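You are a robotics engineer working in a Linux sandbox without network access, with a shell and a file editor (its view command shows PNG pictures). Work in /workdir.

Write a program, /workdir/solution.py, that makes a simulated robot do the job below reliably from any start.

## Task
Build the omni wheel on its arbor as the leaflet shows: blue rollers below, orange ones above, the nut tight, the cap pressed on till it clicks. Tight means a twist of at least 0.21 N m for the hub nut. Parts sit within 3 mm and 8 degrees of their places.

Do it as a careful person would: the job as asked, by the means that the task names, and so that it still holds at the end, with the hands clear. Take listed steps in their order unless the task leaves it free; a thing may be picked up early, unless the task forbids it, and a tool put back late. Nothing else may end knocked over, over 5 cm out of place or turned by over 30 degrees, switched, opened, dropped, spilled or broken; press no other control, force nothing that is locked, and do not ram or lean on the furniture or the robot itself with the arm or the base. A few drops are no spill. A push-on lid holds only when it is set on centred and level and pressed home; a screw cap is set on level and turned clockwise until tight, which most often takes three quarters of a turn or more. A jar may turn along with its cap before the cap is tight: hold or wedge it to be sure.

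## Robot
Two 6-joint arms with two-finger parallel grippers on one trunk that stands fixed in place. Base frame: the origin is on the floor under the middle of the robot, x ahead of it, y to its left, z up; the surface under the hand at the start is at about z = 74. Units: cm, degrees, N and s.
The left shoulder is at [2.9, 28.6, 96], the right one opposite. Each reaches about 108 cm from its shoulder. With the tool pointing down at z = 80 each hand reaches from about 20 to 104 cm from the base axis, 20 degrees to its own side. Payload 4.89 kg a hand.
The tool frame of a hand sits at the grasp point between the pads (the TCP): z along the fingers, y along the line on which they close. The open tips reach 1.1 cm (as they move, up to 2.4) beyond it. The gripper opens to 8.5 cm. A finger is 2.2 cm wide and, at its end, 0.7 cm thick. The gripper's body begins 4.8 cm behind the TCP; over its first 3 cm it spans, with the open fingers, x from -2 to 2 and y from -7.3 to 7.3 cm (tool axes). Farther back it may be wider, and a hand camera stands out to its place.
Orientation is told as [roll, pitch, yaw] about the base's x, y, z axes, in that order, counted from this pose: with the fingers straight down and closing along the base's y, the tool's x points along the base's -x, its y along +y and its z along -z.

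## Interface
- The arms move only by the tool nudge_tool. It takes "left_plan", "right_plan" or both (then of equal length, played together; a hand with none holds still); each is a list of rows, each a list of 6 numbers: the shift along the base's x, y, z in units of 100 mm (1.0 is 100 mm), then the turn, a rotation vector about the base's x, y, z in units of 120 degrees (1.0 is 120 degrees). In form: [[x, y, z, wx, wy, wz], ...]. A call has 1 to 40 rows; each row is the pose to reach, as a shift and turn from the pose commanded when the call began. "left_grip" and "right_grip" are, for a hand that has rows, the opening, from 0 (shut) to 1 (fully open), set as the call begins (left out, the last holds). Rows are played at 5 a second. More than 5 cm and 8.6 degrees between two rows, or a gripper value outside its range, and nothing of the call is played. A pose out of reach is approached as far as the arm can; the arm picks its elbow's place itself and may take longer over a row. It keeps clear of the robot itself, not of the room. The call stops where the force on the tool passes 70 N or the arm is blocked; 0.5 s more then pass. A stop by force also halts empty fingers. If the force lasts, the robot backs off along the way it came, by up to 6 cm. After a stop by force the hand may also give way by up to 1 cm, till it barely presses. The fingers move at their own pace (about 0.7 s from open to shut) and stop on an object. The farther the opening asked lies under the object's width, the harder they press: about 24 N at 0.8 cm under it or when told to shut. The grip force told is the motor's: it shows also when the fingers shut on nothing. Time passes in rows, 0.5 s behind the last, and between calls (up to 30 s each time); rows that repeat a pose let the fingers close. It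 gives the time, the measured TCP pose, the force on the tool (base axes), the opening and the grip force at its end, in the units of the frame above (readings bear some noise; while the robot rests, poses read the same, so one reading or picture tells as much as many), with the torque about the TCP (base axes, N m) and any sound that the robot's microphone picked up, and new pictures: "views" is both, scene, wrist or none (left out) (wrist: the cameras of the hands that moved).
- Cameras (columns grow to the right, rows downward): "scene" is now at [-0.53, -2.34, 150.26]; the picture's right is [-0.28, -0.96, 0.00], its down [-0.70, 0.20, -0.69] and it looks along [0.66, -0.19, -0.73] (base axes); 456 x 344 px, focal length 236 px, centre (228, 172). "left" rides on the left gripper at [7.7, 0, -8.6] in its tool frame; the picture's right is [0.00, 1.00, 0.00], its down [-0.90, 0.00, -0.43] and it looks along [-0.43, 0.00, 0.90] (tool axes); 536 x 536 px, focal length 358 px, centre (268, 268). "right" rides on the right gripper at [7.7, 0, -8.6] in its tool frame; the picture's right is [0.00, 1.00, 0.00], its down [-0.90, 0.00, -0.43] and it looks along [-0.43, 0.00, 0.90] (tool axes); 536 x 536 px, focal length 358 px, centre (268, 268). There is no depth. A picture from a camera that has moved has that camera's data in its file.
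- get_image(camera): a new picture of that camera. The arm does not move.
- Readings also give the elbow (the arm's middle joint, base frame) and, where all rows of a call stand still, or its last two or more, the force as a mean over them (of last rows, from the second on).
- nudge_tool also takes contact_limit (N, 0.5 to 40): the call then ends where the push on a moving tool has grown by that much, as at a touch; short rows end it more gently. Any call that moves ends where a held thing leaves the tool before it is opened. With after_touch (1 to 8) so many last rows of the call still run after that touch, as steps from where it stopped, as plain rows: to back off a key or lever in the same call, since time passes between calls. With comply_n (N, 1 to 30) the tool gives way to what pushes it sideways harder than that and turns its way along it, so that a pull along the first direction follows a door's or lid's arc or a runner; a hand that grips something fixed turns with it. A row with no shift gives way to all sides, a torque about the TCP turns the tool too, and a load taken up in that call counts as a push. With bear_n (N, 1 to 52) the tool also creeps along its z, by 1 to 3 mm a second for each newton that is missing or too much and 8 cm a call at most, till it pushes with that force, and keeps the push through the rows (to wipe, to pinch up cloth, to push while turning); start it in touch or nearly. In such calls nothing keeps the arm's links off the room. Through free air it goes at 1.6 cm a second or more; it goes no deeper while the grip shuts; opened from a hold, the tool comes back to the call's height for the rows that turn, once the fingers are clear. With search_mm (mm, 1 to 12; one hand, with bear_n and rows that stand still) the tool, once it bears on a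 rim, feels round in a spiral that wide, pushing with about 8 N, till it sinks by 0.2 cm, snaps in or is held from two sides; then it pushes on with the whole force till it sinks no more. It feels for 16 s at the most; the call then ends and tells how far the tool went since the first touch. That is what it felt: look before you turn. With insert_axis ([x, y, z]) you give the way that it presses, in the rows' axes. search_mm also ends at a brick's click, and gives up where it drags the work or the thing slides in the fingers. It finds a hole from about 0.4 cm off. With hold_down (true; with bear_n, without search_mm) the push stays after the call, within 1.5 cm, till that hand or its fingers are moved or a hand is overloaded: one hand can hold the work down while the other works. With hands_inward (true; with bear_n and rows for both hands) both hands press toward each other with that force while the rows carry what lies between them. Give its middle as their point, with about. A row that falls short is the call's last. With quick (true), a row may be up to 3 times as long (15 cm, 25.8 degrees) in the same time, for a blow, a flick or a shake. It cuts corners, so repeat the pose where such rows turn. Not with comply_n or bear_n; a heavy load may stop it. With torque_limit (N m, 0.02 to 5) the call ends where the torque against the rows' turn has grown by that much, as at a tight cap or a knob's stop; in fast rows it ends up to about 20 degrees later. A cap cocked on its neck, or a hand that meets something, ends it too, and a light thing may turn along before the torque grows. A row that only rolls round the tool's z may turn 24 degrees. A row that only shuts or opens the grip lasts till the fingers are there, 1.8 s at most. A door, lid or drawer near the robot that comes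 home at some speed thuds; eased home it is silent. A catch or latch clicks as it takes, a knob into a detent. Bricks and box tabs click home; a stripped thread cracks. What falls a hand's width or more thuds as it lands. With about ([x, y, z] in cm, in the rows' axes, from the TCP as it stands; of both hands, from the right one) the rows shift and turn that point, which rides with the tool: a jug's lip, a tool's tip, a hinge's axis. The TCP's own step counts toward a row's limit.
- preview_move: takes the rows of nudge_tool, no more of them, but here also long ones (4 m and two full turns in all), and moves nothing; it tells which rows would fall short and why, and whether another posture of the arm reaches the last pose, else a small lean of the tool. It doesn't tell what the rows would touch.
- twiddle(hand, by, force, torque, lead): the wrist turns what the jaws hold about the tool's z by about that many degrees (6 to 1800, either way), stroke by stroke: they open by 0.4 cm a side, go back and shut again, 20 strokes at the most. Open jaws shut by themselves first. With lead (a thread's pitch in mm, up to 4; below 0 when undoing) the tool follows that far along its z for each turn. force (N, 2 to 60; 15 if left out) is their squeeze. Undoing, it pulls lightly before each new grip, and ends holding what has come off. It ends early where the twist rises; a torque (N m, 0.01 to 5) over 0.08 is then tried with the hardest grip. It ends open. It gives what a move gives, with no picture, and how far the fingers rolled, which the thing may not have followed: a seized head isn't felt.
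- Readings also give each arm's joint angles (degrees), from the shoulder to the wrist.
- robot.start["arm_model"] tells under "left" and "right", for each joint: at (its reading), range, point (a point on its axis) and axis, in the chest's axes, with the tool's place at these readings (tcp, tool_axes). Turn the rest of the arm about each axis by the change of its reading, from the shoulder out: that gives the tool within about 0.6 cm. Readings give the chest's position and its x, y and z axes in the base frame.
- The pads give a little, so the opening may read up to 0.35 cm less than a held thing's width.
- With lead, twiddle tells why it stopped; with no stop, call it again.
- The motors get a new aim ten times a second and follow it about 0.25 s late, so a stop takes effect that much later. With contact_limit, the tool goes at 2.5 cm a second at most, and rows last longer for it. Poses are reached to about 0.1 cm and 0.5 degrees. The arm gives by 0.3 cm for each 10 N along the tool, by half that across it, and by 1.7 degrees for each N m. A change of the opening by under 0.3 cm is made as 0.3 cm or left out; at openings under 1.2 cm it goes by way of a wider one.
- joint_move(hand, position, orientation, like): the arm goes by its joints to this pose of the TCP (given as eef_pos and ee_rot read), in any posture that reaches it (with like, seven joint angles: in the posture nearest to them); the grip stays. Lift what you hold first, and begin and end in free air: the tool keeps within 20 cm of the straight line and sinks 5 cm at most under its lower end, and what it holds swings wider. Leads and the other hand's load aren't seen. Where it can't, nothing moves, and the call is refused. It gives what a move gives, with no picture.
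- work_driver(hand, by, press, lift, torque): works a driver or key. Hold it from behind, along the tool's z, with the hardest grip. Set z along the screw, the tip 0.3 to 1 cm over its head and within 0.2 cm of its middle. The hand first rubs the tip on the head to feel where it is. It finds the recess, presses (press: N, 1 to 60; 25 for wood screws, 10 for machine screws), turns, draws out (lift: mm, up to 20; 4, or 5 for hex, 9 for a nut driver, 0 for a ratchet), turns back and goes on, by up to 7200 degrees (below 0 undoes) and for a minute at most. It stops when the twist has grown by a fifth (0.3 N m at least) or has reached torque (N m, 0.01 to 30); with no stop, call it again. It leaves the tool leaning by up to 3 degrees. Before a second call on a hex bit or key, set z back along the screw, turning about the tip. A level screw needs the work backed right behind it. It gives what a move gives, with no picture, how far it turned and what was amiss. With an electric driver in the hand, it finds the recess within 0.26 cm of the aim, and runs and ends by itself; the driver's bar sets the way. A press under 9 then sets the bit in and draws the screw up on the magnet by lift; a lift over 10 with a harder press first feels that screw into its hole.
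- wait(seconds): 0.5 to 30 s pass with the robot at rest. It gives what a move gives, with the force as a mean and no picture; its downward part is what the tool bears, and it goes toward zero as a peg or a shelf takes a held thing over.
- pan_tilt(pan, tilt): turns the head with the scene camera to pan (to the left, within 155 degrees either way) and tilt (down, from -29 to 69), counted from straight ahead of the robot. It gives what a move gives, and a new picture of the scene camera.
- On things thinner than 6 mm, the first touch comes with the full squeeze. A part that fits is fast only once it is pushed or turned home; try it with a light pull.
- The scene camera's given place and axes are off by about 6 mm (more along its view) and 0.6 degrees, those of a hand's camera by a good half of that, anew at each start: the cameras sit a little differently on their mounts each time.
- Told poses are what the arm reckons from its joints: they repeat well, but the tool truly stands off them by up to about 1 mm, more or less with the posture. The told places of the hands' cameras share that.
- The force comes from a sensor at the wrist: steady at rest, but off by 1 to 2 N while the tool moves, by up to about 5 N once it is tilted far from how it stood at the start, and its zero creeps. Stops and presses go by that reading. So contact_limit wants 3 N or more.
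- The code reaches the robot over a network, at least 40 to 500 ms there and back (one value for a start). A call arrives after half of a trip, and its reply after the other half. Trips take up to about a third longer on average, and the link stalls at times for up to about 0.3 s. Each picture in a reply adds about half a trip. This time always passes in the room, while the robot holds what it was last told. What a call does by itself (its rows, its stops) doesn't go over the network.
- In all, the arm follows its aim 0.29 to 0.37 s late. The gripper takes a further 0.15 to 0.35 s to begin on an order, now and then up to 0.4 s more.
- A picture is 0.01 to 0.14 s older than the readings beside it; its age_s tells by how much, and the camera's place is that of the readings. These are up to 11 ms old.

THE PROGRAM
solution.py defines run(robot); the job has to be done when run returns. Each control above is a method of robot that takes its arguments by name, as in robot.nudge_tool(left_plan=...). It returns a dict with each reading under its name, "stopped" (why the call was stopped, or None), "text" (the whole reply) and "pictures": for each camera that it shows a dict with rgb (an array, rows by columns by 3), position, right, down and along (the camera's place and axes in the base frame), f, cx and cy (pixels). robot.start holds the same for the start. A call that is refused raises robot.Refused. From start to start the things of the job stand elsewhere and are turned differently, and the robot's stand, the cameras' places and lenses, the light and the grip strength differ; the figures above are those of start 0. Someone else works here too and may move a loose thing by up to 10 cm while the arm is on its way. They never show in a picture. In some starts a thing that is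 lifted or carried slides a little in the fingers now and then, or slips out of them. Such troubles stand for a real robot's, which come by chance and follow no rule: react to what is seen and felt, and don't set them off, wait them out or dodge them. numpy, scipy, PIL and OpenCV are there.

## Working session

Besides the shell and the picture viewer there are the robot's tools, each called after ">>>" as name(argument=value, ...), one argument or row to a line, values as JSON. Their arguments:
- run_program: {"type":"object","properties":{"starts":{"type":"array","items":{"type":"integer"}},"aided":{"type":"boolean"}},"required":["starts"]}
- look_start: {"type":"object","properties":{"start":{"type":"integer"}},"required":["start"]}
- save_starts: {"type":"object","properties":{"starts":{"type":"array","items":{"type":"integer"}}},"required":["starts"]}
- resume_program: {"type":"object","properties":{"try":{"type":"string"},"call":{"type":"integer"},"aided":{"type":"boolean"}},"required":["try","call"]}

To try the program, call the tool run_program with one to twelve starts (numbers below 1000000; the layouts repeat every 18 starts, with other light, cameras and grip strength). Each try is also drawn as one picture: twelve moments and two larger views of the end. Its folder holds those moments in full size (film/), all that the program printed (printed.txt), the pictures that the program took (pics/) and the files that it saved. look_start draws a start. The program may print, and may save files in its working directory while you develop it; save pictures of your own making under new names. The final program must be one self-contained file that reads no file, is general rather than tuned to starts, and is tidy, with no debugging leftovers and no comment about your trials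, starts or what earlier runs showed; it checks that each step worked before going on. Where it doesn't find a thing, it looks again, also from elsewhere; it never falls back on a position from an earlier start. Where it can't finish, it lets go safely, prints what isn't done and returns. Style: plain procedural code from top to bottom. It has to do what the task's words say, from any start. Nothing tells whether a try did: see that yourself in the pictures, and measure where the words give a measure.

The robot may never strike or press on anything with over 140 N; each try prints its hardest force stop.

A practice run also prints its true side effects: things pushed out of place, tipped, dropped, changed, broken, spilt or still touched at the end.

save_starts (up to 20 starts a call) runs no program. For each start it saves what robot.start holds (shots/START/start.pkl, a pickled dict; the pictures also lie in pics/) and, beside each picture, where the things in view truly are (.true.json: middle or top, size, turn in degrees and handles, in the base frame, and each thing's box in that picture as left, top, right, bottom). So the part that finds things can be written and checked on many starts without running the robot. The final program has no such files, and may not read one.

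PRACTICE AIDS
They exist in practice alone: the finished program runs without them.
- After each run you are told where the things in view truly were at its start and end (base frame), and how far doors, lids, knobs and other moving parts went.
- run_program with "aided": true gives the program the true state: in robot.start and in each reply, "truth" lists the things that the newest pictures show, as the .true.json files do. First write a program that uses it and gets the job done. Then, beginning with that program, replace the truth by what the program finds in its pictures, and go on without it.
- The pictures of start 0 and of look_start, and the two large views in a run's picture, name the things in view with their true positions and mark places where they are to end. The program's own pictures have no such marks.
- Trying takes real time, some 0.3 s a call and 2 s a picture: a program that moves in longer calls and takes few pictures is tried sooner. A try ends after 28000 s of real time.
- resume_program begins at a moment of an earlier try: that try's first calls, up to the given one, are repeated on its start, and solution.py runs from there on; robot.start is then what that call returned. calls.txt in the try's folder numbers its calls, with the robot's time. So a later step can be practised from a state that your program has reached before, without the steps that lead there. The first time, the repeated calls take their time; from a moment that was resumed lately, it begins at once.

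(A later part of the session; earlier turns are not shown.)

```bash
cd /workdir; cat dev/p5_handle.py
```

```text
# ---------------------------------------------------------------- keeping clear

def obstacles(near, but=None):
    """Points on all that is known to stand about, and on a fence that keeps the hand off what is round the mat."""
    things = [state.wheel, *state.fixtures, *state.built, *state.loose]
    along, height = lattice(45, 15, 0.8).reshape(-1, 3).T[:2] + [[0], [15]]
    back = max(state.mat["half"][0] + 0.5, relative(near, state.mat)["p"][0] + 3) + 0.45 * height
    sides = [np.c_[along / 2, np.full(len(along), side * (state.mat["half"][1] + 13.5)), height] for side in (-1, 1)]
    fence = placed(np.vstack([np.c_[back, along, height], *sides]), state.mat)
    return np.vstack([fence] + [placed(SHAPES[thing["kind"]]["cloud"], thing) for thing in things if thing is not but])


def hand_boxes(least, most):
    """The hand, with its jaws anywhere between two openings, and its load, as boxes that run back without end.

    A box is its range along the tool's x, its range to either side along y, and its front along z.
    """
    tip = tip_depth(least)
    boxes = [(-1.1, 1.1, least / 2, most / 2 + 0.75, tip), (-0.8, 0.8, least / 2, most / 2 + 1.4, tip - 0.7),
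             (-2, 2, least / 2, most / 2 + 3.1, tip - 3.8), (-2, 2, 0, 7.3, -4.8), (-6, 10.5, 0, 4.5, -7.5)]
    if state.held:
        x, y, z = placed(SHAPES[state.held["kind"]]["cloud"], state.held).T
        boxes.append((x.min(), x.max(), 0, np.abs(y).max(), z.max()))
    return np.array(boxes)


def clearance(pose, boxes, points):
    x, y, z = ((points - pose["p"]) @ pose["R"]).T
    x0, x1, y0, y1, front = boxes.T[..., None]
    gaps = (x - np.clip(x, x0, x1)) ** 2 + (np.abs(y) - np.clip(np.abs(y), y0, y1)) ** 2 + np.maximum(z - front, 0) ** 2
    return np.sqrt(gaps.min(initial=99))


def lowest(pose, boxes):
    corners = [(x, side * y, front) for x0, x1, _, y, front in boxes for x in (x0, x1) for side in (-1, 1)]
    return placed(np.array(corners), pose)[:, 2].min()


def raised(pose, height):
    pose = shifted(pose, UP * max(0.0, height - pose["p"][2]))
    return within_reach(pose, pose["p"])


def way_to(goal):
    """Poses that lead up, across at the lowest clear height, and down to goal."""
    boxes, points = hand_boxes(1.0, 5.0 if state.held else 8.5), obstacles(goal)
    for height in state.floor + np.arange(5.5, 21):
        first, last = raised(state.tool, height), raised(goal, height)
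        path = [within_reach(pose, pose["p"]) for pose in [first] + between(first, last, 2.0)]
        if all(lowest(pose, boxes) > state.floor + 2 and
               clearance(pose, boxes, points[np.linalg.norm(points - pose["p"], axis=1) < 20]) > 1.3 for pose in path):
            break
    return [first] + path[:-1:2] + [last, last, goal]


def backed(pose, distance):
    return shifted(pose, -distance * pose["R"][:, 2])


# ---------------------------------------------------------------- picking up and laying down

GRIPS = {  # width between the jaws, and how far the finger tips go beyond the thing's origin
    "blue": (2.0, 0.5), "orange": (2.0, 0.5), "carrier": (3.91, 0.66), "cover": (3.91, 0.66),
    "washer": (3.4, 0.42), "nut": (2.96, 0.8), "cap": (1.8, 1.0),
}
LEVELS = ((0, 0), (0.16, 0.2))    # how much higher up a grip may be taken, and at what cost
BARREL_LEVELS = ((0, 0), (0.15, 0.07), (0.3, 0.15), (0.65, 0.35), (0.95, 0.5))


def holds_on(thing):
    """Where the jaws can take a thing, as cost, middle and the tool's yaw in the thing's own frame, and width."""
    width = GRIPS[thing["kind"]][0]
    if thing["kind"] in ROLLERS:
        sides = [(0.15 * bool(x) + 0.15 * x * x, (x, 0, 0), yaw, width) for x in 0.35 * np.arange(-4, 5) for yaw in (0, 180)]
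        return sides + [(0.2 + 0.1 * abs(y), (0, y, 0), yaw, AXLE) for y in 0.4 * np.arange(-2, 3) for yaw in (-90, 90)]
    if thing["kind"] in DISCS:
        return [(0, -0.205 * heading(flat), flat + turn, width) for flat in range(0, 360, 72) for turn in (-90, 90)]
    return [(0, LEVEL, yaw, width) for yaw in range(0, 360, 15)]


def plan_grip(thing):
    """The tool pose, with width, opening and merit, that leaves the hand the most room at the least cost."""
    own, points = SHAPES[thing["kind"]]["cloud"], obstacles(thing, thing)
    points = np.vstack([points, placed(own[np.linalg.norm(own[:, :2], axis=1) > 2.4], thing)])
    distance = np.linalg.norm(points - thing["p"], axis=1)
    points = points[(distance < 7) | (distance < 22) & (points[:, 2] > thing["p"][2] + 0.5)]
    options = []
    for cost, middle, yaw, width in holds_on(thing):
        wrist, barrel = abs(wrapped(yaw + bearing(thing["R"][:, 0]))), thing["kind"] in ROLLERS and width < AXLE
        for roll, pitch in product((0, -8, 8, -15, 15) if barrel else (0,), (0, -10, 10, -19, 19, -27, 27, -35, 35)):
            axes = thing["R"] @ attitude(yaw) @ turned([roll, 0, 0]) @ turned([0, pitch, 0])
            grip = backed({"p": placed(np.array(middle), thing), "R": axes, "width": width}, tip_depth(width) - GRIPS[thing["kind"]][1])
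            total = cost + 0.0004 * wrist + 0.005 * abs(roll) + 0.15 * bool(pitch) + 0.006 * abs(pitch)
            if wrist <= MAX_YAW and stretch(grip) <= REACH:
                options += [dict(backed(grip, higher), opening=width + 1.4 - closer, cost=total + price + 0.15 * closer)
                            for higher, price in (BARREL_LEVELS if barrel else LEVELS) for closer in (0, 0.6)]
    best = {"merit": -np.inf}
    for grip in sorted(options, key=lambda option: option["cost"]):
        if 0.5 - grip["cost"] > best["merit"]:
            boxes = hand_boxes(grip["width"], grip["opening"])
            room = min(clearance(grip, boxes, points), 0.3 + 2 * (lowest(grip, boxes) - state.floor), 0.5)
            failed = sum(apart(grip, old) < 1 and abs(grip["R"][:, 1] @ old["R"][:, 1]) > 0.94 for old in state.failed_grips)
            best = max(best, dict(grip, merit=room - grip["cost"] - (room < 0.03) - 0.25 * failed), key=lambda plan: plan["merit"])
    return best


def settled(thing):
    """The thing set level on the mat, if it is all on the mat and nearly in that pose; else None."""
    shape, axis = SHAPES[thing["kind"]], thing["R"][:, 0 if thing["kind"] in ROLLERS else 2]
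    level = upright(thing["kind"], [*thing["p"][:2], state.floor + shape["rest"]], bearing(thing["R"][:, 0]))
    spread = np.abs((placed(shape["faces"], level) - state.mat["p"]) @ state.mat["R"]).max(0)[:2]
    slope = abs(axis[2]) if thing["kind"] in ROLLERS else np.linalg.norm(axis[:2])
    return level if all(spread < state.mat["half"]) and abs(thing["p"] - level["p"])[2] < 0.25 and slope < 0.09 else None


def follow(thing, view):
    """A resting thing's place and yaw, fitted anew to one picture."""
    return refine(thing, [view], [0.4, 0.4, 0.01, 0, 0, doubt_about(thing["kind"])[5]], (14, 9, 6, 4, 2, 2))


def let_go(spare=0.7, distance=4.0):
    """Opens the jaws a little and draws the hand back."""
    move(state.tool, rest=3, opening=min(8.5, float(reading("opening")) + spare))
    state.held = None
    move(backed(state.tool, distance), pace=1.0)


def pick_up(kind):
    """Takes the handiest loose part of a kind; tells whether it sits in the hand so that it can be fitted."""
    search_for(kind)
    grip, known = max(((plan_grip(thing), thing) for thing in state.loose if thing["kind"] == kind), key=lambda pair: pair[0]["merit"])
    if "p" not in grip:
        raise Unfinished(f"a part of the kind '{kind}' lies out of reach")
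    yaw = lean_and_yaw(grip["R"])[1]
    side = look(*way_to(viewpoint(known["p"], 24, yaw - np.copysign(75, yaw))), opening=8.5)
    above = look(*way_to(backed(grip, 5)), opening=grip["opening"])
    thing = refine(known, [side, above], doubt_about(kind), (16, 11, 7, 4, 2, 2))
    level = settled(thing)
    thing = follow(level or thing, above)
    state.loose = [other for other in state.loose if other is not known]
    if confirmed(thing, [above]) and grasp(thing, plan_grip(thing)):
        return held_true(bool(level))
    state.loose = []
    return False


def grasp(thing, grip):
    """Goes down on a thing by touch, shuts the jaws and notes how it sits in them; tells whether it is held."""
    if "p" not in grip:
        return False
    turning = (grip["R"].T @ state.tool["R"]).trace() < 2.98
    move(*way_to(backed(grip, 5)) if turning else [], backed(grip, 3), opening=grip["opening"])
    if not move(grip, pace=0.25, contact_limit=4):
        move(backed(state.tool, 0.15))
    if np.linalg.norm(state.tool["p"] - grip["p"]) < 0.5:
        view = look(state.tool, rest=4, opening=0)
        thing = follow(thing, view)
        if abs(view["opening"] - grip["width"]) < 0.45 and thing["support"] > 0.3:
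            state.held = dict(relative(thing, view), width=grip["width"])
            state.held["outline"] = held_outline(view)
            return True
    state.failed_grips.append(grip)
    let_go(grip["opening"] - reading("opening"), 5)
    return False


def held_true(from_mat):
    """Whether the held part sits square and deep enough between the jaws for its place on the wheel."""
    held = state.held
    if held["kind"] in ROLLERS:
        return from_mat and abs(held["R"][0, 0]) > 0.997 and abs(held["p"][0]) < 0.25 and held["p"][2] < 2.35
    return held["kind"] in DISCS or held["R"][2, 2] < -0.997


def held_outline(view):
    """Where the held part's faces appear in a picture of the hand's camera."""
    seen = refine(absolute(state.held, view), [view], [0.3, 0.3, 0.3, 5, 5, 5], (12, 8, 5, 3, 2))
    shape = SHAPES[seen["kind"]]
    marks = [[-1.5, 0, 0], [1.5, 0, 0]] if seen["kind"] in ROLLERS else [[0, 0, 0]] if len(shape["yaws"]) == 1 else 3 * np.eye(3)[:2]
    return project(view, placed(np.array(marks), seen))


def still_held():
    """Whether the jaws still have the part's width between them."""
    if state.held and reading("opening") < state.held["width"] - 0.7:
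        state.held, state.loose = None, []
    return bool(state.held)


def tool_for(seat, axes):
    """The tool pose nearest to the given axes that has the held part in the pose of seat."""
    held, own = state.held, 0 if state.held["kind"] in ROLLERS else 2
    has, wanted = axes @ held["R"][:, own], seat["R"][:, own]
    axes = Rotation.align_vectors(np.sign(has @ wanted) * wanted, has)[0].as_matrix() @ axes
    if held["kind"] in DISCS:
        axes = turned(UP * wrapped(bearing(seat["R"][:, 0]) - bearing(axes @ held["R"][:, 0]), 72)) @ axes
    return {"p": seat["p"] - axes @ held["p"], "R": axes}


def lay_down():
    """Lays the held part level on a free spot of the mat, from where it can be taken anew."""
    kind = state.held["kind"]
    radius = np.linalg.norm(SHAPES[kind]["cloud"][:, :2], axis=1).max()
    spots = placed(lattice(*state.mat["half"] - max(4, radius + 0.5), 1.0).reshape(-1, 3), state.mat)
    room = cKDTree(obstacles(state.mat)[:, :2]).query(spots[:, :2])[0] - radius
    handy = np.array([stretch({"p": spot + 3 * UP, "R": DOWN}) < REACH - 1 for spot in spots])
    merit = np.minimum(room, 2.5) + handy - 0.01 * np.linalg.norm(spots - state.tool["p"], axis=1)
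    thing = upright(kind, spots[merit.argmax()] + UP * SHAPES[kind]["rest"], 0)
    pose = tool_for(thing, DOWN)
    move(*way_to(shifted(pose, 2.5 * UP)))
    if still_held():
        move(shifted(pose, -0.4 * UP), pace=0.15, contact_limit=3)
        state.loose.append(dict(absolute(state.held, state.tool), p=thing["p"]))
        let_go()
```

```bash
cd /workdir; cat dev/p6_build.py; cat dev/xc.py dev/xl.py dev/lg.sh dev/x6.py
```

```text
# ---------------------------------------------------------------- building the wheel

TRIES = 8              # how often a part may be picked up
NUT_TORQUE = 0.3       # N m
PITCH = 1.5            # mm
HEIGHTS = {"carrier": DECK, "cover": 3.65, "washer": 3.95, "nut": 4.95, "cap": 6.35}    # tops over the lower carrier's


def carry_to(pose, deck):
    """Carries the held part to a pose near the wheel and looks at both.

    Gives the deck as it is seen from there, or None if the part has slid in the fingers or out of them.
    """
    view = look(*way_to(pose))
    if not still_held() or np.abs(held_outline(view) - state.held["outline"]).max() > 4:
        return None
    above = [thing for thing in state.built if thing["kind"] in ROLLERS and thing["p"][2] > deck["p"][2] - 1]
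    return refine(deck, [without(view, above + [absolute(state.held, view)])], [0.05, 0.05, 0.005, 0, 0, 0.7], (4, 3, 2, 2))


def height_over(seat):
    return placed(state.held["p"], read_pose())[2] - seat["p"][2]


def pocket(kind, deck, angle):
    """A roller's seat in the pocket at an angle of a deck, and tool axes that lean away from the stud there."""
    outward = bearing(deck["R"][:, 0]) + angle
    seat = upright(kind, deck["p"] + SEAT_RADIUS * heading(outward) - SEAT_DEPTH * UP, outward + 90)
    return seat, attitude(wrapped(outward + 90, 180), 14 * heading(outward + 90))


def feel_into_pocket(seat, axes):
    """Lowers the held roller till its axle is in the slots, shifting it by where it touches; tells whether it is in."""
    pose = tool_for(seat, axes)
    along, across = iter((0.08, -0.08, 0.16, -0.16, 0.04, -0.04, 0.24, -0.24)), iter((0.2, -0.2, 0.4, -0.4))
    shift = [0.0, 0.0, 0.0]
    while None not in shift and still_held():
        aim = shifted(pose, seat["R"] @ shift)
        move(shifted(aim, 1.5 * UP), pace=0.6)
        move(shifted(aim, -0.15 * UP), pace=0.09, contact_limit=3)
        height = height_over(seat)
        if height < 0.42:
            return still_held()
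        move(shifted(state.tool, UP * (1.5 - height)), pace=0.6)
        if height > 0.85:
            shift[0] = next(along, None)
        else:
            shift[1] = next(across, None)
    return False


def fit_roller(kind, deck, angle):
    for _ in range(TRIES):
        seen = pick_up(kind) and carry_to(shifted(tool_for(*pocket(kind, deck, angle)), 3 * UP), deck)
        if seen and feel_into_pocket(*pocket(kind, seen, angle)):
            let_go()
            state.built.append(pocket(kind, seen, angle)[0])
            return
        if still_held():
            lay_down()
    raise Unfinished(f"one of the {kind} rollers would not go into its pocket")


def look_round(thing):
    """Pictures of a part of the wheel from three sides."""
    yaws = np.copysign(90, lean_and_yaw(state.tool["R"])[1]) * np.array([1, 0, -1])
    return [look(*way_to(viewpoint(thing["p"], 22, yaw, 8 * heading(yaw - 90))), opening=8.5) for yaw in yaws]


def found_in(seat, views):
    """The part as the views show it, if it sits in its seat; else None."""
    thing = refine(seat, views, doubt_about(seat["kind"]), (7, 5, 3, 2, 2))
    return thing if confirmed(thing, views) and np.abs(thing["p"] - seat["p"]).max() < 0.25 else None


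def fill_row(kind, deck, first):
    """Puts a roller into each of a deck's five pockets, the first of which lies at the given angle."""
    earlier, empty = list(state.built), first + 72 * np.arange(5)
    seats = {angle: pocket(kind, deck, angle)[0] for angle in empty}
    for _ in range(4):
        for angle in empty:
            fit_roller(kind, deck, angle)
        views = look_round(deck)
        empty = [angle for angle, seat in seats.items() if not found_in(seat, views)]
        state.built = earlier + [seat for angle, seat in seats.items() if angle not in empty]
        if not empty:
            return
        state.loose = []
    raise Unfinished(f"the {kind} rollers are not all in their pockets")


def lower_onto_stud(kind, deck, stop):
    """Takes a part and lowers it over the stud by touch, until it is less than stop over its seat.

    Gives that seat with the part still in the hand, or None with the hand empty.
    """
    seat = dict(shifted(state.wheel, HEIGHTS[kind] * UP), kind=kind)
    over = UP * (STUD_TOP + SHAPES[kind]["rest"] + 1 - HEIGHTS[kind])
    pose = pick_up(kind) and tool_for(seat, DOWN)
    seen = pose and carry_to(shifted(pose, over - 4 * pose["R"][:, 0] * [1, 1, 0]), deck)
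    if seen:
        seat = upright(kind, [*seen["p"][:2], seat["p"][2]], bearing(seen["R"][:, 0]))
        pose = tool_for(seat, pose["R"])
        move(shifted(pose, over), pace=1.5, rest=1)
        for searches in range(4):
            if searches:
                move(state.tool, rest=4, bear_n=10, search_mm=4, insert_axis=[0, 0, -1])
                state.tool = shifted(pose, UP * height_over(seat))
                move(state.tool)
            move(shifted(pose, -0.2 * UP), pace=0.2, contact_limit=3)
            if not still_held() or height_over(seat) < stop:
                return seat if state.held else None
        move(shifted(pose, over), pace=1.0)
    if still_held():
        lay_down()
    return None


def note_built(seat):
    """Takes the hand off a part and looks whether it sits in its seat; gives it as built, or None."""
    let_go(0.7, 6)
    thing = found_in(seat, look_round(seat))
    if thing:
        thing["p"][2] = seat["p"][2]
        state.built.append(thing)
    else:
        state.loose = []
    return thing


def stack(kind, deck):
    """Puts the middle carrier, the cover or the washer on the wheel; gives it as it lies there."""
    for _ in range(TRIES):
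        seat = lower_onto_stud(kind, deck, 0.17)
        thing = seat and note_built(seat)
        if thing:
            return thing
    raise Unfinished(f"the {kind} would not go onto the wheel")


def turn_nut(by):
    """Turns the nut, following its thread; tells whether the twist rose to the torque that makes it tight."""
    state.reply = state.robot.twiddle(hand="right", by=by, force=15, torque=NUT_TORQUE, lead=float(np.copysign(PITCH, by)))
    state.tool = read_pose()
    return "torque asked" in (state.reply["stopped"] or "")


def run_nut_down(seat):
    """Screws the held nut down until it is tight on the washer, keeping the jaws level with it; tells whether it is."""
    for _ in range(8):
        tight = turn_nut(1800)
        view = look(state.tool, opening=4.4)
        nut = refine(absolute(state.held, view), [view], [0.05, 0.05, 0.5, 0, 0, 0], (14, 9, 6, 4, 2))
        if not confirmed(nut, [view]):
            return False
        if tight and nut["p"][2] - seat["p"][2] < 0.2:
            return True
        move(shifted(state.tool, UP * (max(nut["p"][2], seat["p"][2]) - placed(state.held["p"], view)[2])), pace=0.5)
        if tight:
            turn_nut(-360)
    return False


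def screw_on_nut(deck):
    for _ in range(TRIES):
        seat = lower_onto_stud("nut", deck, 1.3)
        if seat:
            if run_nut_down(seat) and note_built(seat):
                return
            raise Unfinished("the nut could not be screwed down tight")
    raise Unfinished("the nut would not go onto the stud")


def press(force):
    """Bears down with the tool; tells whether a click was heard."""
    move(state.tool, rest=10, bear_n=force)
    state.tool = read_pose()
    return "click" in state.reply["text"]


def press_on_cap(deck):
    for _ in range(TRIES):
        seat = lower_onto_stud("cap", deck, 0.8)
        if seat:
            clicked = "click" in state.reply["text"] or press(35)
            height_over(seat)
            if note_built(seat) and clicked:
                return
            break
    raise Unfinished("the cap was not pressed on till it clicked")


def begin(robot):
    """Sets up what is known at the start and moves the left hand out of the way."""
    start = robot.start
    state.robot, state.reply = robot, start
    state.tool, state.held, state.floor = read_pose(), None, 74.2
    state.built, state.loose, state.fixtures, state.failed_grips = [], [], [], []
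    state.shoulder = start["chest position"] + start["arm_model"]["right"]["point"][0] @ np.array(start["chest axes"])
    state.lens_place, state.lens_axes = MOUNT_PLACE, MOUNT_AXES
    aside = max(0, 40 - start["left_eef_pos"][1])
    robot.nudge_tool(left_plan=[[0, aside / 100 * step, 0, 0, 0, 0] for step in range(1, 11)])


def withdraw():
    """Lays down what is still in the hand and lifts the hand clear."""
    if still_held():
        lay_down()
    move(raised(backed(state.tool, 3), state.floor + 25))


def run(robot):
    begin(robot)
    try:
        survey()
        fill_row("blue", state.wheel, 0)
        carrier = stack("carrier", state.wheel)
        fill_row("orange", carrier, 36)
        cover = stack("cover", carrier)
        stack("washer", cover)
        screw_on_nut(cover)
        press_on_cap(cover)
        print("The wheel is built: the nut is tight and the cap has clicked on.")
    except (Unfinished, robot.Refused) as trouble:
        left = [kind for kind, count in PARTS.items() if sum(thing["kind"] == kind for thing in state.built) < count]
        print(f"Not finished: {trouble}. Still to be fitted: {', '.join(left)}.")
    withdraw()

import pickle
np.set_printoptions(suppress=True,linewidth=170,precision=3)
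def overlay(view,things,zoom=2,half=None):
    im=cv2.resize(np.clip(view['rgb'],0,255).astype(np.uint8),None,fx=zoom,fy=zoom,interpolation=cv2.INTER_CUBIC)
    for t in things:
        pts,n=contour(t,view)
        for u in project(view,pts): cv2.circle(im,tuple(np.round(((u+.5)*zoom-.5)*8).astype(int)),7,(255,0,255),-1,cv2.LINE_AA,3)
    if half:
        c=((project(view,things[0]['p'])+.5)*zoom).astype(int);h=int(half*zoom)
        im=cv2.copyMakeBorder(im,h,h,h,h,0);c=np.clip(c,0,536*zoom-1);im=im[c[1]:c[1]+2*h,c[0]:c[0]+2*h]
    return im
def show(t): return '%s p %s x %s z %s yaw %.1f sup %.2f n %d sc %.2f'%(t['kind'],t['p'].round(3),t['R'][:,0].round(3),t['R'][:,2].round(3),bearing(t['R'][:,0]),t.get('support',-1),t.get('seen',-1),t.get('score',-1))
def sheet(ims,cols,out='view/a.png'):
    ims=list(ims)
    while len(ims)%cols: ims.append(ims[0]*0)
    cv2.imwrite(out,np.vstack([np.hstack(ims[i:i+cols]) for i in range(0,len(ims),cols)])[...,::-1])

import time as _time
_log=open('log.txt','w');_t0=_time.time();_n=[0];_pf=open('Q.pkl','wb')
def L(*a): print('%4.0f #%d'%(_time.time()-_t0,_n[0]),*a,file=_log,flush=True)
def brief(t):
    if t is None or isinstance(t,bool): return str(t)
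    if 'kind' in t:
        ax=t['R'][:,0 if t['kind'] in ROLLERS else 2]
        return '%s %s ax %s yaw %.1f s%.2f n%d'%(t['kind'],t['p'].round(2),ax.round(3),bearing(t['R'][:,0]),t.get('support',-1),t.get('seen',-1))
    if 'p' not in t: return str(t)
    l,y=lean_and_yaw(t['R']);return '%s yaw %.0f lean %s'%(t['p'].round(2),y,l[:2].round(0))+(' o%.1f m%.2f c%.2f'%(t['opening'],t['merit'],t['cost']) if 'merit' in t else '')
class Spy:
    def __init__(s,r): s.r=r;s.start=r.start;s.Refused=r.Refused
    def __getattr__(s,name):
        f=getattr(s.r,name)
        def g(**k):
            _n[0]+=1;r=f(**k);snd=[l for l in r['text'].split('\n') if any(w in l.lower() for w in ('sound','click','thud','heard','crack','out of reach'))]
            if name=='get_image': return r
            if r['stopped'] or snd or name!='nudge_tool' or 'bear_n' in k:
                L('  *',name,{a:b for a,b in k.items() if 'plan' not in a},'stop:',str(r['stopped'])[:110],[x[:200] for x in snd],'F',r['right_contact_force'],'T',r['right_ft_torque'],'o',r['right_opening'])
            if name!='nudge_tool' or 'bear_n' in k: L('    ',[l[:400] for l in r['text'].split('\n') if not l.startswith(('left_','right_','chest','head','time'))])
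            return r
        return g
def _wrap(name,fn):
    f=globals()[name]
    def g(*a,**k):
        r=f(*a,**k);fn(r,*a,**k);return r
    globals()[name]=g
_begin=begin
def begin(robot): _begin(Spy(robot))
_mv=make_view
def make_view(p,o):
    v=_mv(p,o);v['n']=_n[0];pickle.dump((_n[0],dict(p,rgb=cv2.imencode('.jpg',p['rgb'],[cv2.IMWRITE_JPEG_QUALITY,97,cv2.IMWRITE_JPEG_SAMPLING_FACTOR,cv2.IMWRITE_JPEG_SAMPLING_FACTOR_444])[1]),o),_pf);_pf.flush();return v
_wrap('find_wheel',lambda r:L('wheel',brief(state.wheel),'lens',(state.lens_place-MOUNT_PLACE).round(2)))
_wrap('take_stock',lambda r,*a:L('stock',' '.join('%s%s'%(t['kind'][:2],t['p'].round(1)) for t in state.loose)))
_wrap('follow',lambda r,t,v:L('  follow',brief(r),'d',(r['p']-t['p']).round(2)))
_wrap('settled',lambda r,t:L('  fit2',brief(t),'settled',bool(r)))
_wrap('grasp',lambda r,t,g:L('grasp',r,brief(g),'open',float(reading('opening')),'held',brief(state.held)))
_wrap('held_outline',lambda r,v:L('  outline',(r-state.held.get('outline',r)).round(1).ravel()) if 'outline' in state.held else 0)
_wrap('carry_to',lambda r,p,d:L('carry',brief(r),'d',r and (r['p']-d['p']).round(3),r and round(wrapped(bearing(r['R'][:,0])-bearing(d['R'][:,0])),2)))
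_wrap('height_over',lambda r,s:L('  height %.2f'%r,'lat',((placed(state.held['p'],read_pose())-s['p'])@s['R'])[:2].round(2)))
_wrap('lay_down',lambda r:L('LAY DOWN'))
_cf=confirmed
def confirmed(t,v):
    r=_cf(t,v);state.last=t
    if len(v)<4 and not r: L('  UNCONFIRMED',brief(t),has_colour(t,v))
    return r
_wrap('found_in',lambda r,s,v:L('SEATED' if r else 'NOT SEATED',brief(state.last),((state.last['p']-s['p'])@s['R']).round(2)))
for _f in ('survey','fit_roller','fill_row','stack','screw_on_nut'): _wrap(_f,lambda *a:dump())
cv2.setNumThreads(1)
def dump():
    pickle.dump({k:v for k,v in vars(state).items() if k not in('robot','reply')},open('state_%d.pkl'%_n[0],'wb'));L('dump')
def restore(robot,run,n):
    vars(state).update(pickle.load(open('/workdir/runs/%s/state_%d.pkl'%(run,n),'rb')));state.robot,state.reply=Spy(robot),robot.start;_n[0]=n
#!/bin/bash
# compact log: lg.sh run [from] [to]
grep -v -e ' follow ' -e ' fit2 ' -e ' dump' -e ' stock ' runs/$1/log.txt | sed -e "s/stop: stopped in row \([0-9]*\) (right hand): the force on the tool changed by as much as was asked; the commanded pose now  \[\]/touch\1/" -e "s/\* nudge_tool {'contact_limit': [0-9.]*}//" -e 's/  */ /g' -e 's/\[ /[/g' | awk -v a=${2:-0} -v b=${3:-9999} '{n=substr($2,2)+0; if(n>=a&&n<=b)print}' | cut -c1-${W:-170}

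def run(robot):
    restore(robot,'012_start0',236);robot=state.robot
    try:
        cover=state.built[-2]
        seat=lower_onto_stud("nut",cover);height_over(seat);dump()
        nut=absolute(state.held,state.tool)
        v=look(state.tool);L(brief(nut),brief(refine(nut,[v],[.02,.02,.3,0,0,0])))
        for by in (360,720,1800,1800,720):
            state.reply=robot.twiddle(hand='right',by=by,force=15,torque=0.3,lead=1.5)
            state.tool=read_pose();v=look(state.tool);g=absolute(state.held,state.tool)
            L('tool',brief(state.tool),'nut',brief(refine(g,[v],[.02,.02,.4,0,0,0],(14,9,6,4,2))),'exp',g['p'].round(2));dump()
            if 'twist' in str(state.reply['stopped']): break
    except Unfinished as e: print(e)
    finally: pickle.dump(PICS,open('P.pkl','wb'))
```

```bash
cd /workdir; cat dev/t13.py dev/q.py dev/v2.py dev/base.py; ls runs; ls runs/014*; du -sh runs; df -h . | tail -1
```

```text
exec(open('dev/t11.py').read().split("if len(sys.argv)")[0]);exec(open('dev/p5_handle.py').read())
state.held=None;state.failed_grips=[];state.shoulder=np.array([2.9,-28.6,96]);S=pickle.load(open('dev/stock12.pkl','rb'))
for s in [int(a) for a in sys.argv[1:]] or C:
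    state.lens_place,state.lens_axes,state.wheel,state.mat,state.floor=C[s];state.built=[];state.fixtures,state.loose=S[s];t1=time.time()
    out=f'{s:2d} {len(state.loose)}'
    for t in state.loose:
        g=plan_grip(settled(t) or t) if 0 else plan_grip(t);m=g['merit']
        if m<0.1:
            l,y=lean_and_yaw(g['R']);h=relative(t,g)
            out+=' | %s %.2f r%.2f l%.0f y%.0f o%.1f x%.1f z%.2f%s'%(t['kind'],m,m+g['cost'],np.linalg.norm(l),y,g['opening'],h['p'][0],h['p'][2],'' if settled(t) else ' U')
    print(out,'%.1f'%(time.time()-t1),flush=True)
def pics(run):
    P={};f=open(f'runs/{run}/Q.pkl','rb')
    while 1:
        try: n,p,o=pickle.load(f)
        except EOFError: return P
        P[n]=(dict(p,rgb=cv2.imdecode(p['rgb'],1)),o)
# v2.py zoom half run:n[:cx:cy] ...
import sys,pickle,cv2,numpy as np
exec(open('dev/q.py').read());z=float(sys.argv[1]);h=int(sys.argv[2]);ims=[];cache={}
for a in sys.argv[3:]:
    run,n,*c=a.split(':');cx,cy=(int(c[0]),int(c[1])) if c else (268,310)
    if run not in cache: cache={run:pics(run)}
    P=cache[run];n=min(P,key=lambda k:abs(k-int(n)))
    im=cv2.copyMakeBorder(P[n][0]['rgb'],300,300,300,300,0)[cy+300-h:cy+300+h,cx+300-h:cx+300+h]
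    im=cv2.resize(im,None,fx=z,fy=z,interpolation=cv2.INTER_CUBIC);im=np.clip(255*(im/255)**.8,0,255).astype(np.uint8);cv2.putText(im,run[4:]+' '+str(n),(4,18),0,.5,(255,255,0),2);ims.append(im)
cols=max(1,min(len(ims),int(1500/(2*h*z))))
while len(ims)%cols: ims.append(ims[0]*0)
cv2.imwrite('view/a.png',np.vstack([np.hstack(ims[i:i+cols]) for i in range(0,len(ims),cols)])[...,::-1])
import numpy as np, cv2, pickle
from scipy.spatial.transform import Rotation as Rot
R0=np.diag([-1.,1,-1])
def ori(yaw=0,pitch=0,roll=0):
    return Rot.from_euler('z',yaw,degrees=True).as_matrix()@Rot.from_euler('xy',[roll,pitch],degrees=True).as_matrix()@R0
S={}
def pose(h):
    r=S['r']
    return np.array(r[h+'_eef_pos'],float), Rot.from_euler('xyz',r[h+'_ee_rot'],degrees=True).as_matrix()@R0
def go(h,p,R=None,step=4.5,turn=8,hold=0,**kw):
    p0,Ra=pose(h)
    if R is None: R=Ra
    d=np.array(p,float)-p0; w=Rot.from_matrix(R@Ra.T).as_rotvec(degrees=True)
    n=int(max(1,np.ceil(np.linalg.norm(d)/step),np.ceil(np.linalg.norm(w)/turn)))
    rows=[list(np.r_[d/10,w/120]*(i+1)/n) for i in range(n)]
    rows+= [rows[-1]]*hold
    if 'grip' in kw: kw[h+'_grip']=kw.pop('grip')
    S['r']=S['robot'].nudge_tool(**{h+'_plan':rows},**kw)
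    return S['r']
def snap(h,name):
    r=S['robot'].get_image(camera=h)
    pic=r['pictures'][h]
    pickle.dump(dict(pic=pic,r={k:v for k,v in S['r'].items() if k not in('pictures',)},truth=r.get('truth')),open(name+'.pkl','wb'))
    cv2.imwrite(name+'.png',pic['rgb'][...,::-1])
    return r
def camgo(h,target,dist,yaw,pitch):
    R=ori(yaw,pitch)
    al=R@np.array([-0.43,0,0.903])
    c=np.array(target)-dist*al
    return go(h,c-R@np.array([7.7,0,-8.6]),R)
002_start1
003_start0
004_start0
005_start0
006_start0
007_start0
008_start0
009_start0
010_start0
011_start0
011_start1
011_start12
011_start13
011_start15
011_start16
011_start17
011_start2
011_start3
011_start4
011_start8
011_start9
012_start0
013_start0
014_start1
014_start12
014_start13
014_start2
014_start3
014_start4
014_start8
014_start9
runs/014_start1:
Q.pkl
calls.txt
film
film.png
log.txt
pics
printed.txt
solution.py
state_112.pkl
state_118.pkl
state_139.pkl
state_153.pkl
state_167.pkl
state_181.pkl
state_195.pkl
state_290.pkl
state_296.pkl
state_30.pkl
state_316.pkl
state_336.pkl
state_379.pkl
state_44.pkl
state_58.pkl
state_72.pkl
state_86.pkl

runs/014_start12:
Q.pkl
calls.txt
film
film.png
log.txt
pics
printed.txt
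solution.py
state_248.pkl
state_30.pkl
state_44.pkl
state_70.pkl
state_84.pkl

runs/014_start13:
Q.pkl
calls.txt
film
film.png
log.txt
pics
printed.txt
solution.py
state_112.pkl
state_118.pkl
state_139.pkl
state_153.pkl
state_167.pkl
state_181.pkl
state_195.pkl
state_210.pkl
state_216.pkl
state_236.pkl
state_256.pkl
state_30.pkl
state_44.pkl
state_58.pkl
state_72.pkl
state_86.pkl

runs/014_start2:
Q.pkl
calls.txt
film
film.png
log.txt
pics
printed.txt
solution.py
state_112.pkl
state_118.pkl
state_139.pkl
state_153.pkl
state_179.pkl
state_193.pkl
state_249.pkl
state_30.pkl
state_321.pkl
state_327.pkl
state_347.pkl
state_367.pkl
state_398.pkl
state_44.pkl
state_58.pkl
state_84.pkl
state_98.pkl

runs/014_start3:
Q.pkl
calls.txt
film
film.png
log.txt
pics
printed.txt
solution.py
state_100.pkl
state_106.pkl
state_127.pkl
state_141.pkl
state_167.pkl
state_181.pkl
state_207.pkl
state_256.pkl
state_262.pkl
state_285.pkl
state_30.pkl
state_305.pkl
state_44.pkl
state_58.pkl
state_72.pkl
state_86.pkl

runs/014_start4:
Q.pkl
calls.txt
film
film.png
log.txt
pics
printed.txt
solution.py
state_124.pkl
state_130.pkl
state_174.pkl
state_188.pkl
state_202.pkl
state_216.pkl
state_230.pkl
state_244.pkl
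state_250.pkl
state_270.pkl
state_293.pkl
state_30.pkl
state_324.pkl
state_44.pkl
state_58.pkl
state_84.pkl
state_98.pkl

runs/014_start8:
Q.pkl
calls.txt
film
film.png
log.txt
pics
printed.txt
solution.py
state_100.pkl
state_106.pkl
state_127.pkl
state_141.pkl
state_155.pkl
state_181.pkl
state_207.pkl
state_236.pkl
state_242.pkl
state_262.pkl
state_282.pkl
state_30.pkl
state_325.pkl
state_44.pkl
state_58.pkl
state_72.pkl
state_86.pkl

runs/014_start9:
Q.pkl
calls.txt
film
film.png
log.txt
pics
printed.txt
solution.py
state_101.pkl
state_127.pkl
state_163.pkl
state_169.pkl
state_190.pkl
state_204.pkl
state_218.pkl
state_244.pkl
state_270.pkl
state_30.pkl
state_367.pkl
state_373.pkl
state_393.pkl
state_413.pkl
state_444.pkl
state_73.pkl
state_87.pkl
1.3G	runs
/dev/vda        252G  2.7G   79G   4% /
```

```bash
cd /workdir; W=200 dev/lg.sh 014_start4 130 176; echo; W=200 dev/lg.sh 014_start9 270 367
```

```text
 401 #130 SEATED blue [84.07 -11.79 77.85] ax [-0.585 0.811 0.011] yaw 125.8 s0.76 n181 [0.02 0.01 0.03]
 401 #130 SEATED blue [79.05 -10.19 77.85] ax [-0.951 -0.309 -0.006] yaw -162.0 s0.83 n189 [0.02 0.02 0.04]
 401 #130 SEATED blue [75.96 -14.46 77.84] ax [-0.003 -1. -0.007] yaw -90.2 s0.82 n195 [0.01 0.01 0.03]
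 402 #130 SEATED blue [79.01 -18.72 77.85] ax [0.952 -0.306 -0.006] yaw -17.8 s0.82 n189 [-0.05 -0.01 0.04]
 402 #130 SEATED blue [84.03 -17.07 77.84] ax [0.592 0.806 0.001] yaw 53.7 s0.78 n181 [-0.02 0.07 0.03]
 424 #138 grasp True [88.01 14.24 77.86] yaw 15 lean [7. -26.] o4.7 m-0.47 c0.61 open 3.92 held carrier [-0. -0.2 1.8] ax [-0.457 -0. -0.889] yaw 122.7 s0.73 n469
 430 #139 * nudge_tool {} stop: stopped in row 9 (right hand): the held thing left the tool; the commanded pose is now the measured one ['heard: thud'] F [0.7, 1.7, 1.5] T [-0.23, 0.23, -0.1] o 0.0
 431 #140 carry None d None None
 496 #161 grasp True [87.48 9.48 77.79] yaw 10 lean [3. -18.] o4.7 m-0.26 c0.36 open 3.92 held carrier [-0.04 -0.2 1.63] ax [-0.326 0.004 -0.945] yaw 124.7 s0.75 n478
 505 #163 outline [0.3 -0.1 0.3 -0. ]
 505 #163 carry arbor [80.42 -14.42 78.26] ax [-0. 0. 1.] yaw 35.8 s0.93 n147 d [-0.034 0.026 -0.001] -0.17
 524 #166 stop: stopped in row 6 (right hand): the force on the tool changed by as much as was asked; the commanded pose now l [] F [0.2, 0.4, 2.8] T [0.0, 0.15, 0.0] o 3.92
 524 #166 height -0.06 lat [-0.01 -0.06]
 548 #174 SEATED carrier [80.41 -14.44 80.32] ax [0.002 -0.003 1. ] yaw 36.0 s0.82 n2024 [-0.02 -0.01 -0.04]

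 924 #280 grasp False [63.13 -16.65 76.84] yaw 3 lean [1. -19.] o5.6 m-0.05 c0.55 open 5.64 held None
 987 #303 grasp False [64.21 -16.49 76.99] yaw 18 lean [6. -18.] o5.6 m-0.60 c0.67 open 5.64 held None
1041 #322 stop: stopped in row 9 (right hand): the force on the tool changed by as much as was asked; the commanded pose now l [] F [1.1, 0.0, 0.4] T [-0.02, 0.11, -0.03] o 3.4
1046 #325 grasp False [62.39 -17.38 77.16] yaw 0 lean [0. -17.] o3.4 m-0.38 c0.53 open 3.4 held None
1110 #346 grasp True [62.38 -17.36 77.17] yaw -0 lean [0. -17.] o3.4 m-0.64 c0.53 open 1.92 held orange [0.29 -0.01 1.73] ax [-0.819 -0.009 0.574] yaw -179.4 s0.88 n40
1123 #348 touch20 F [0.5, 0.3, 1.9] T [-0.05, 0.13, -0.06] o 1.92
1128 #350 LAY DOWN
1153 #358 grasp True [66.95 -25.69 77.13] yaw 0 lean [0. -0.] o3.4 m0.50 c0.00 open 1.92 held orange [0.01 -0.01 1.93] ax [-1. -0.008 -0.002] yaw -179.5 s0.84 n45
1164 #360 outline [0.1 -1.2 -0.3 0.8]
1164 #360 carry carrier [70.38 -14.46 80.34] ax [0.003 -0.001 1. ] yaw 36.3 s0.72 n246 d [0.001 -0.025 -0.001] -0.23
1171 #362 stop: stopped in row 9 (right hand): the force on the tool changed by as much as was asked; the commanded pose now l [] F [-0.3, -0.7, -0.2] T [0.08, -0.02, -0.04] o 1.92
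1171 #362 height 1.03 lat [-0.05 -0.05]
1183 #365 touch19 F [0.3, -0.7, 0.4] T [0.07, 0.08, -0.01] o 1.92
1183 #365 height 0.20 lat [0.03 -0.06]
```

View /workdir/runs/014_start9/film.png

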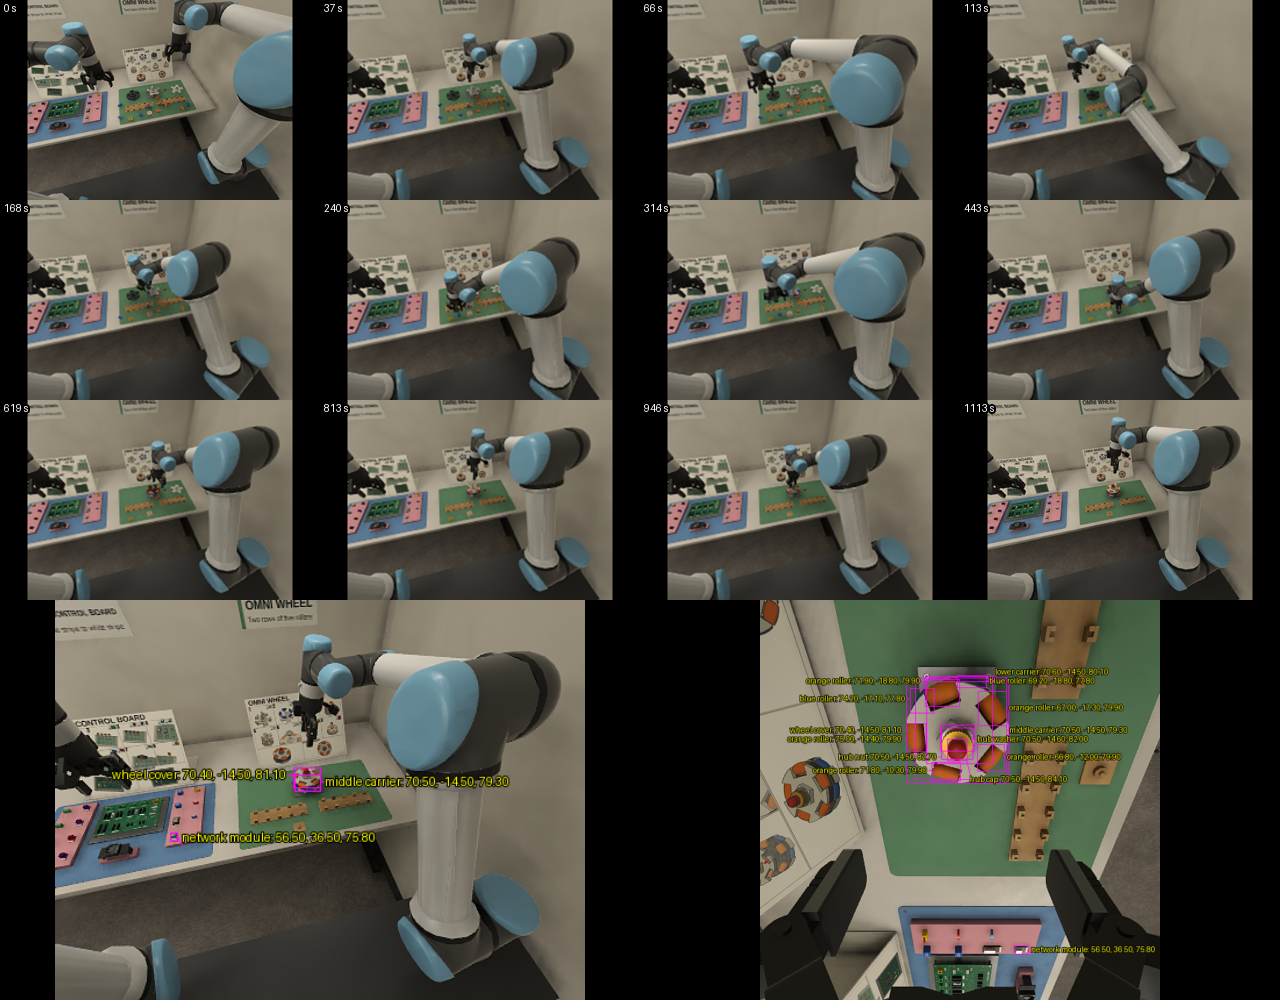

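```bash
cd /workdir; awk '{n=substr($2,2)+0; if(n>=270&&n<=348)print}' runs/014_start9/log.txt | cut -c1-220; python3 dev/v2.py 1.8 130 014_start9:273 014_start9:275 014_start9:278 014_start9:298 014_start9:301 014_start9:321 014_start9:341 014_start9:346
```

```text
 893 #270 dump
 907 #274   fit2 orange [ 64.48 -16.55  75.2 ] ax [-0.111  0.992  0.064] yaw 96.4 s0.97 n129 settled True
 907 #274   follow orange [ 64.5  -16.59  75.19] ax [-0.048  0.999 -0.   ] yaw 92.8 s0.99 n74 d [ 0.02 -0.03 -0.  ]
 920 #278   follow orange [ 64.85 -16.75  75.19] ax [ 0.159  0.987 -0.   ] yaw 80.9 s0.61 n85 d [ 0.35 -0.16  0.  ]
 924 #280 grasp False [ 63.13 -16.65  76.84] yaw 3 lean [  1. -19.] o5.6 m-0.05 c0.55 open 5.64 held None
 950 #293 stock or[ 64.8 -16.3  75.2] co[ 71.  -35.5  75.7] wa[50.9 -7.4 75.7] nu[49.1  6.7 75.3] ca[ 72.5 -25.2  75.4]
 968 #297   fit2 orange [ 64.82 -16.34  75.19] ax [-0.229  0.972 -0.056] yaw 103.3 s0.81 n131 settled True
 968 #297   follow orange [ 64.8  -16.31  75.19] ax [-0.301  0.954 -0.   ] yaw 107.5 s0.93 n76 d [-0.01  0.03 -0.  ]
 983 #301   follow orange [ 64.14 -16.53  75.19] ax [-0.286  0.958 -0.   ] yaw 106.6 s0.17 n46 d [-0.67 -0.22 -0.  ]
 987 #303 grasp False [ 64.21 -16.49  76.99] yaw 18 lean [  6. -18.] o5.6 m-0.60 c0.67 open 5.64 held None
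1016 #316 stock or[ 62.6 -17.3  75.4] co[ 71.1 -35.5  75.7] wa[50.9 -7.4 75.7] nu[49.1  6.6 75.3] ca[ 72.5 -25.1  75.3]
1035 #320   fit2 orange [ 62.6  -17.38  75.43] ax [ 0.95   0.002 -0.314] yaw 0.1 s0.95 n119 settled False
1035 #320   follow orange [ 62.62 -17.37  75.42] ax [ 0.95   0.004 -0.314] yaw 0.2 s1.00 n64 d [ 0.02  0.01 -0.01]
1041 #322   * nudge_tool {'contact_limit': 4} stop: stopped in row 9 (right hand): the force on the tool changed by as much as was asked; the commanded pose now l [] F [1.1, 0.0, 0.4] T [-0.02, 0.11, -0.03] o 3.4
1046 #325 grasp False [ 62.39 -17.38  77.16] yaw 0 lean [  0. -17.] o3.4 m-0.38 c0.53 open 3.4 held None
1078 #338 stock or[ 62.6 -17.3  75.4] co[ 71.1 -35.5  75.7] wa[50.9 -7.4 75.7] nu[49.1  6.7 75.3] ca[ 72.5 -25.1  75.4]
1096 #342   fit2 orange [ 62.6  -17.36  75.43] ax [ 0.951  0.    -0.31 ] yaw 0.0 s0.95 n119 settled False
1096 #342   follow orange [ 62.61 -17.36  75.43] ax [ 0.951  0.001 -0.31 ] yaw 0.1 s1.00 n64 d [ 0.01  0.   -0.  ]
1110 #346   follow orange [ 62.65 -17.38  75.41] ax [ 0.951 -0.006 -0.31 ] yaw -0.4 s0.88 n40 d [ 0.04 -0.03 -0.02]
1110 #346 grasp True [ 62.38 -17.36  77.17] yaw -0 lean [  0. -17.] o3.4 m-0.64 c0.53 open 1.92 held orange [ 0.29 -0.01  1.73] ax [-0.819 -0.009  0.574] yaw -179.4 s0.88 n40
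1123 #348   * nudge_tool {'contact_limit': 3} stop: stopped in row 20 (right hand): the force on the tool changed by as much as was asked; the commanded pose now  [] F [0.5, 0.3, 1.9] T [-0.05, 0.13, -0.06] o 1.92
```

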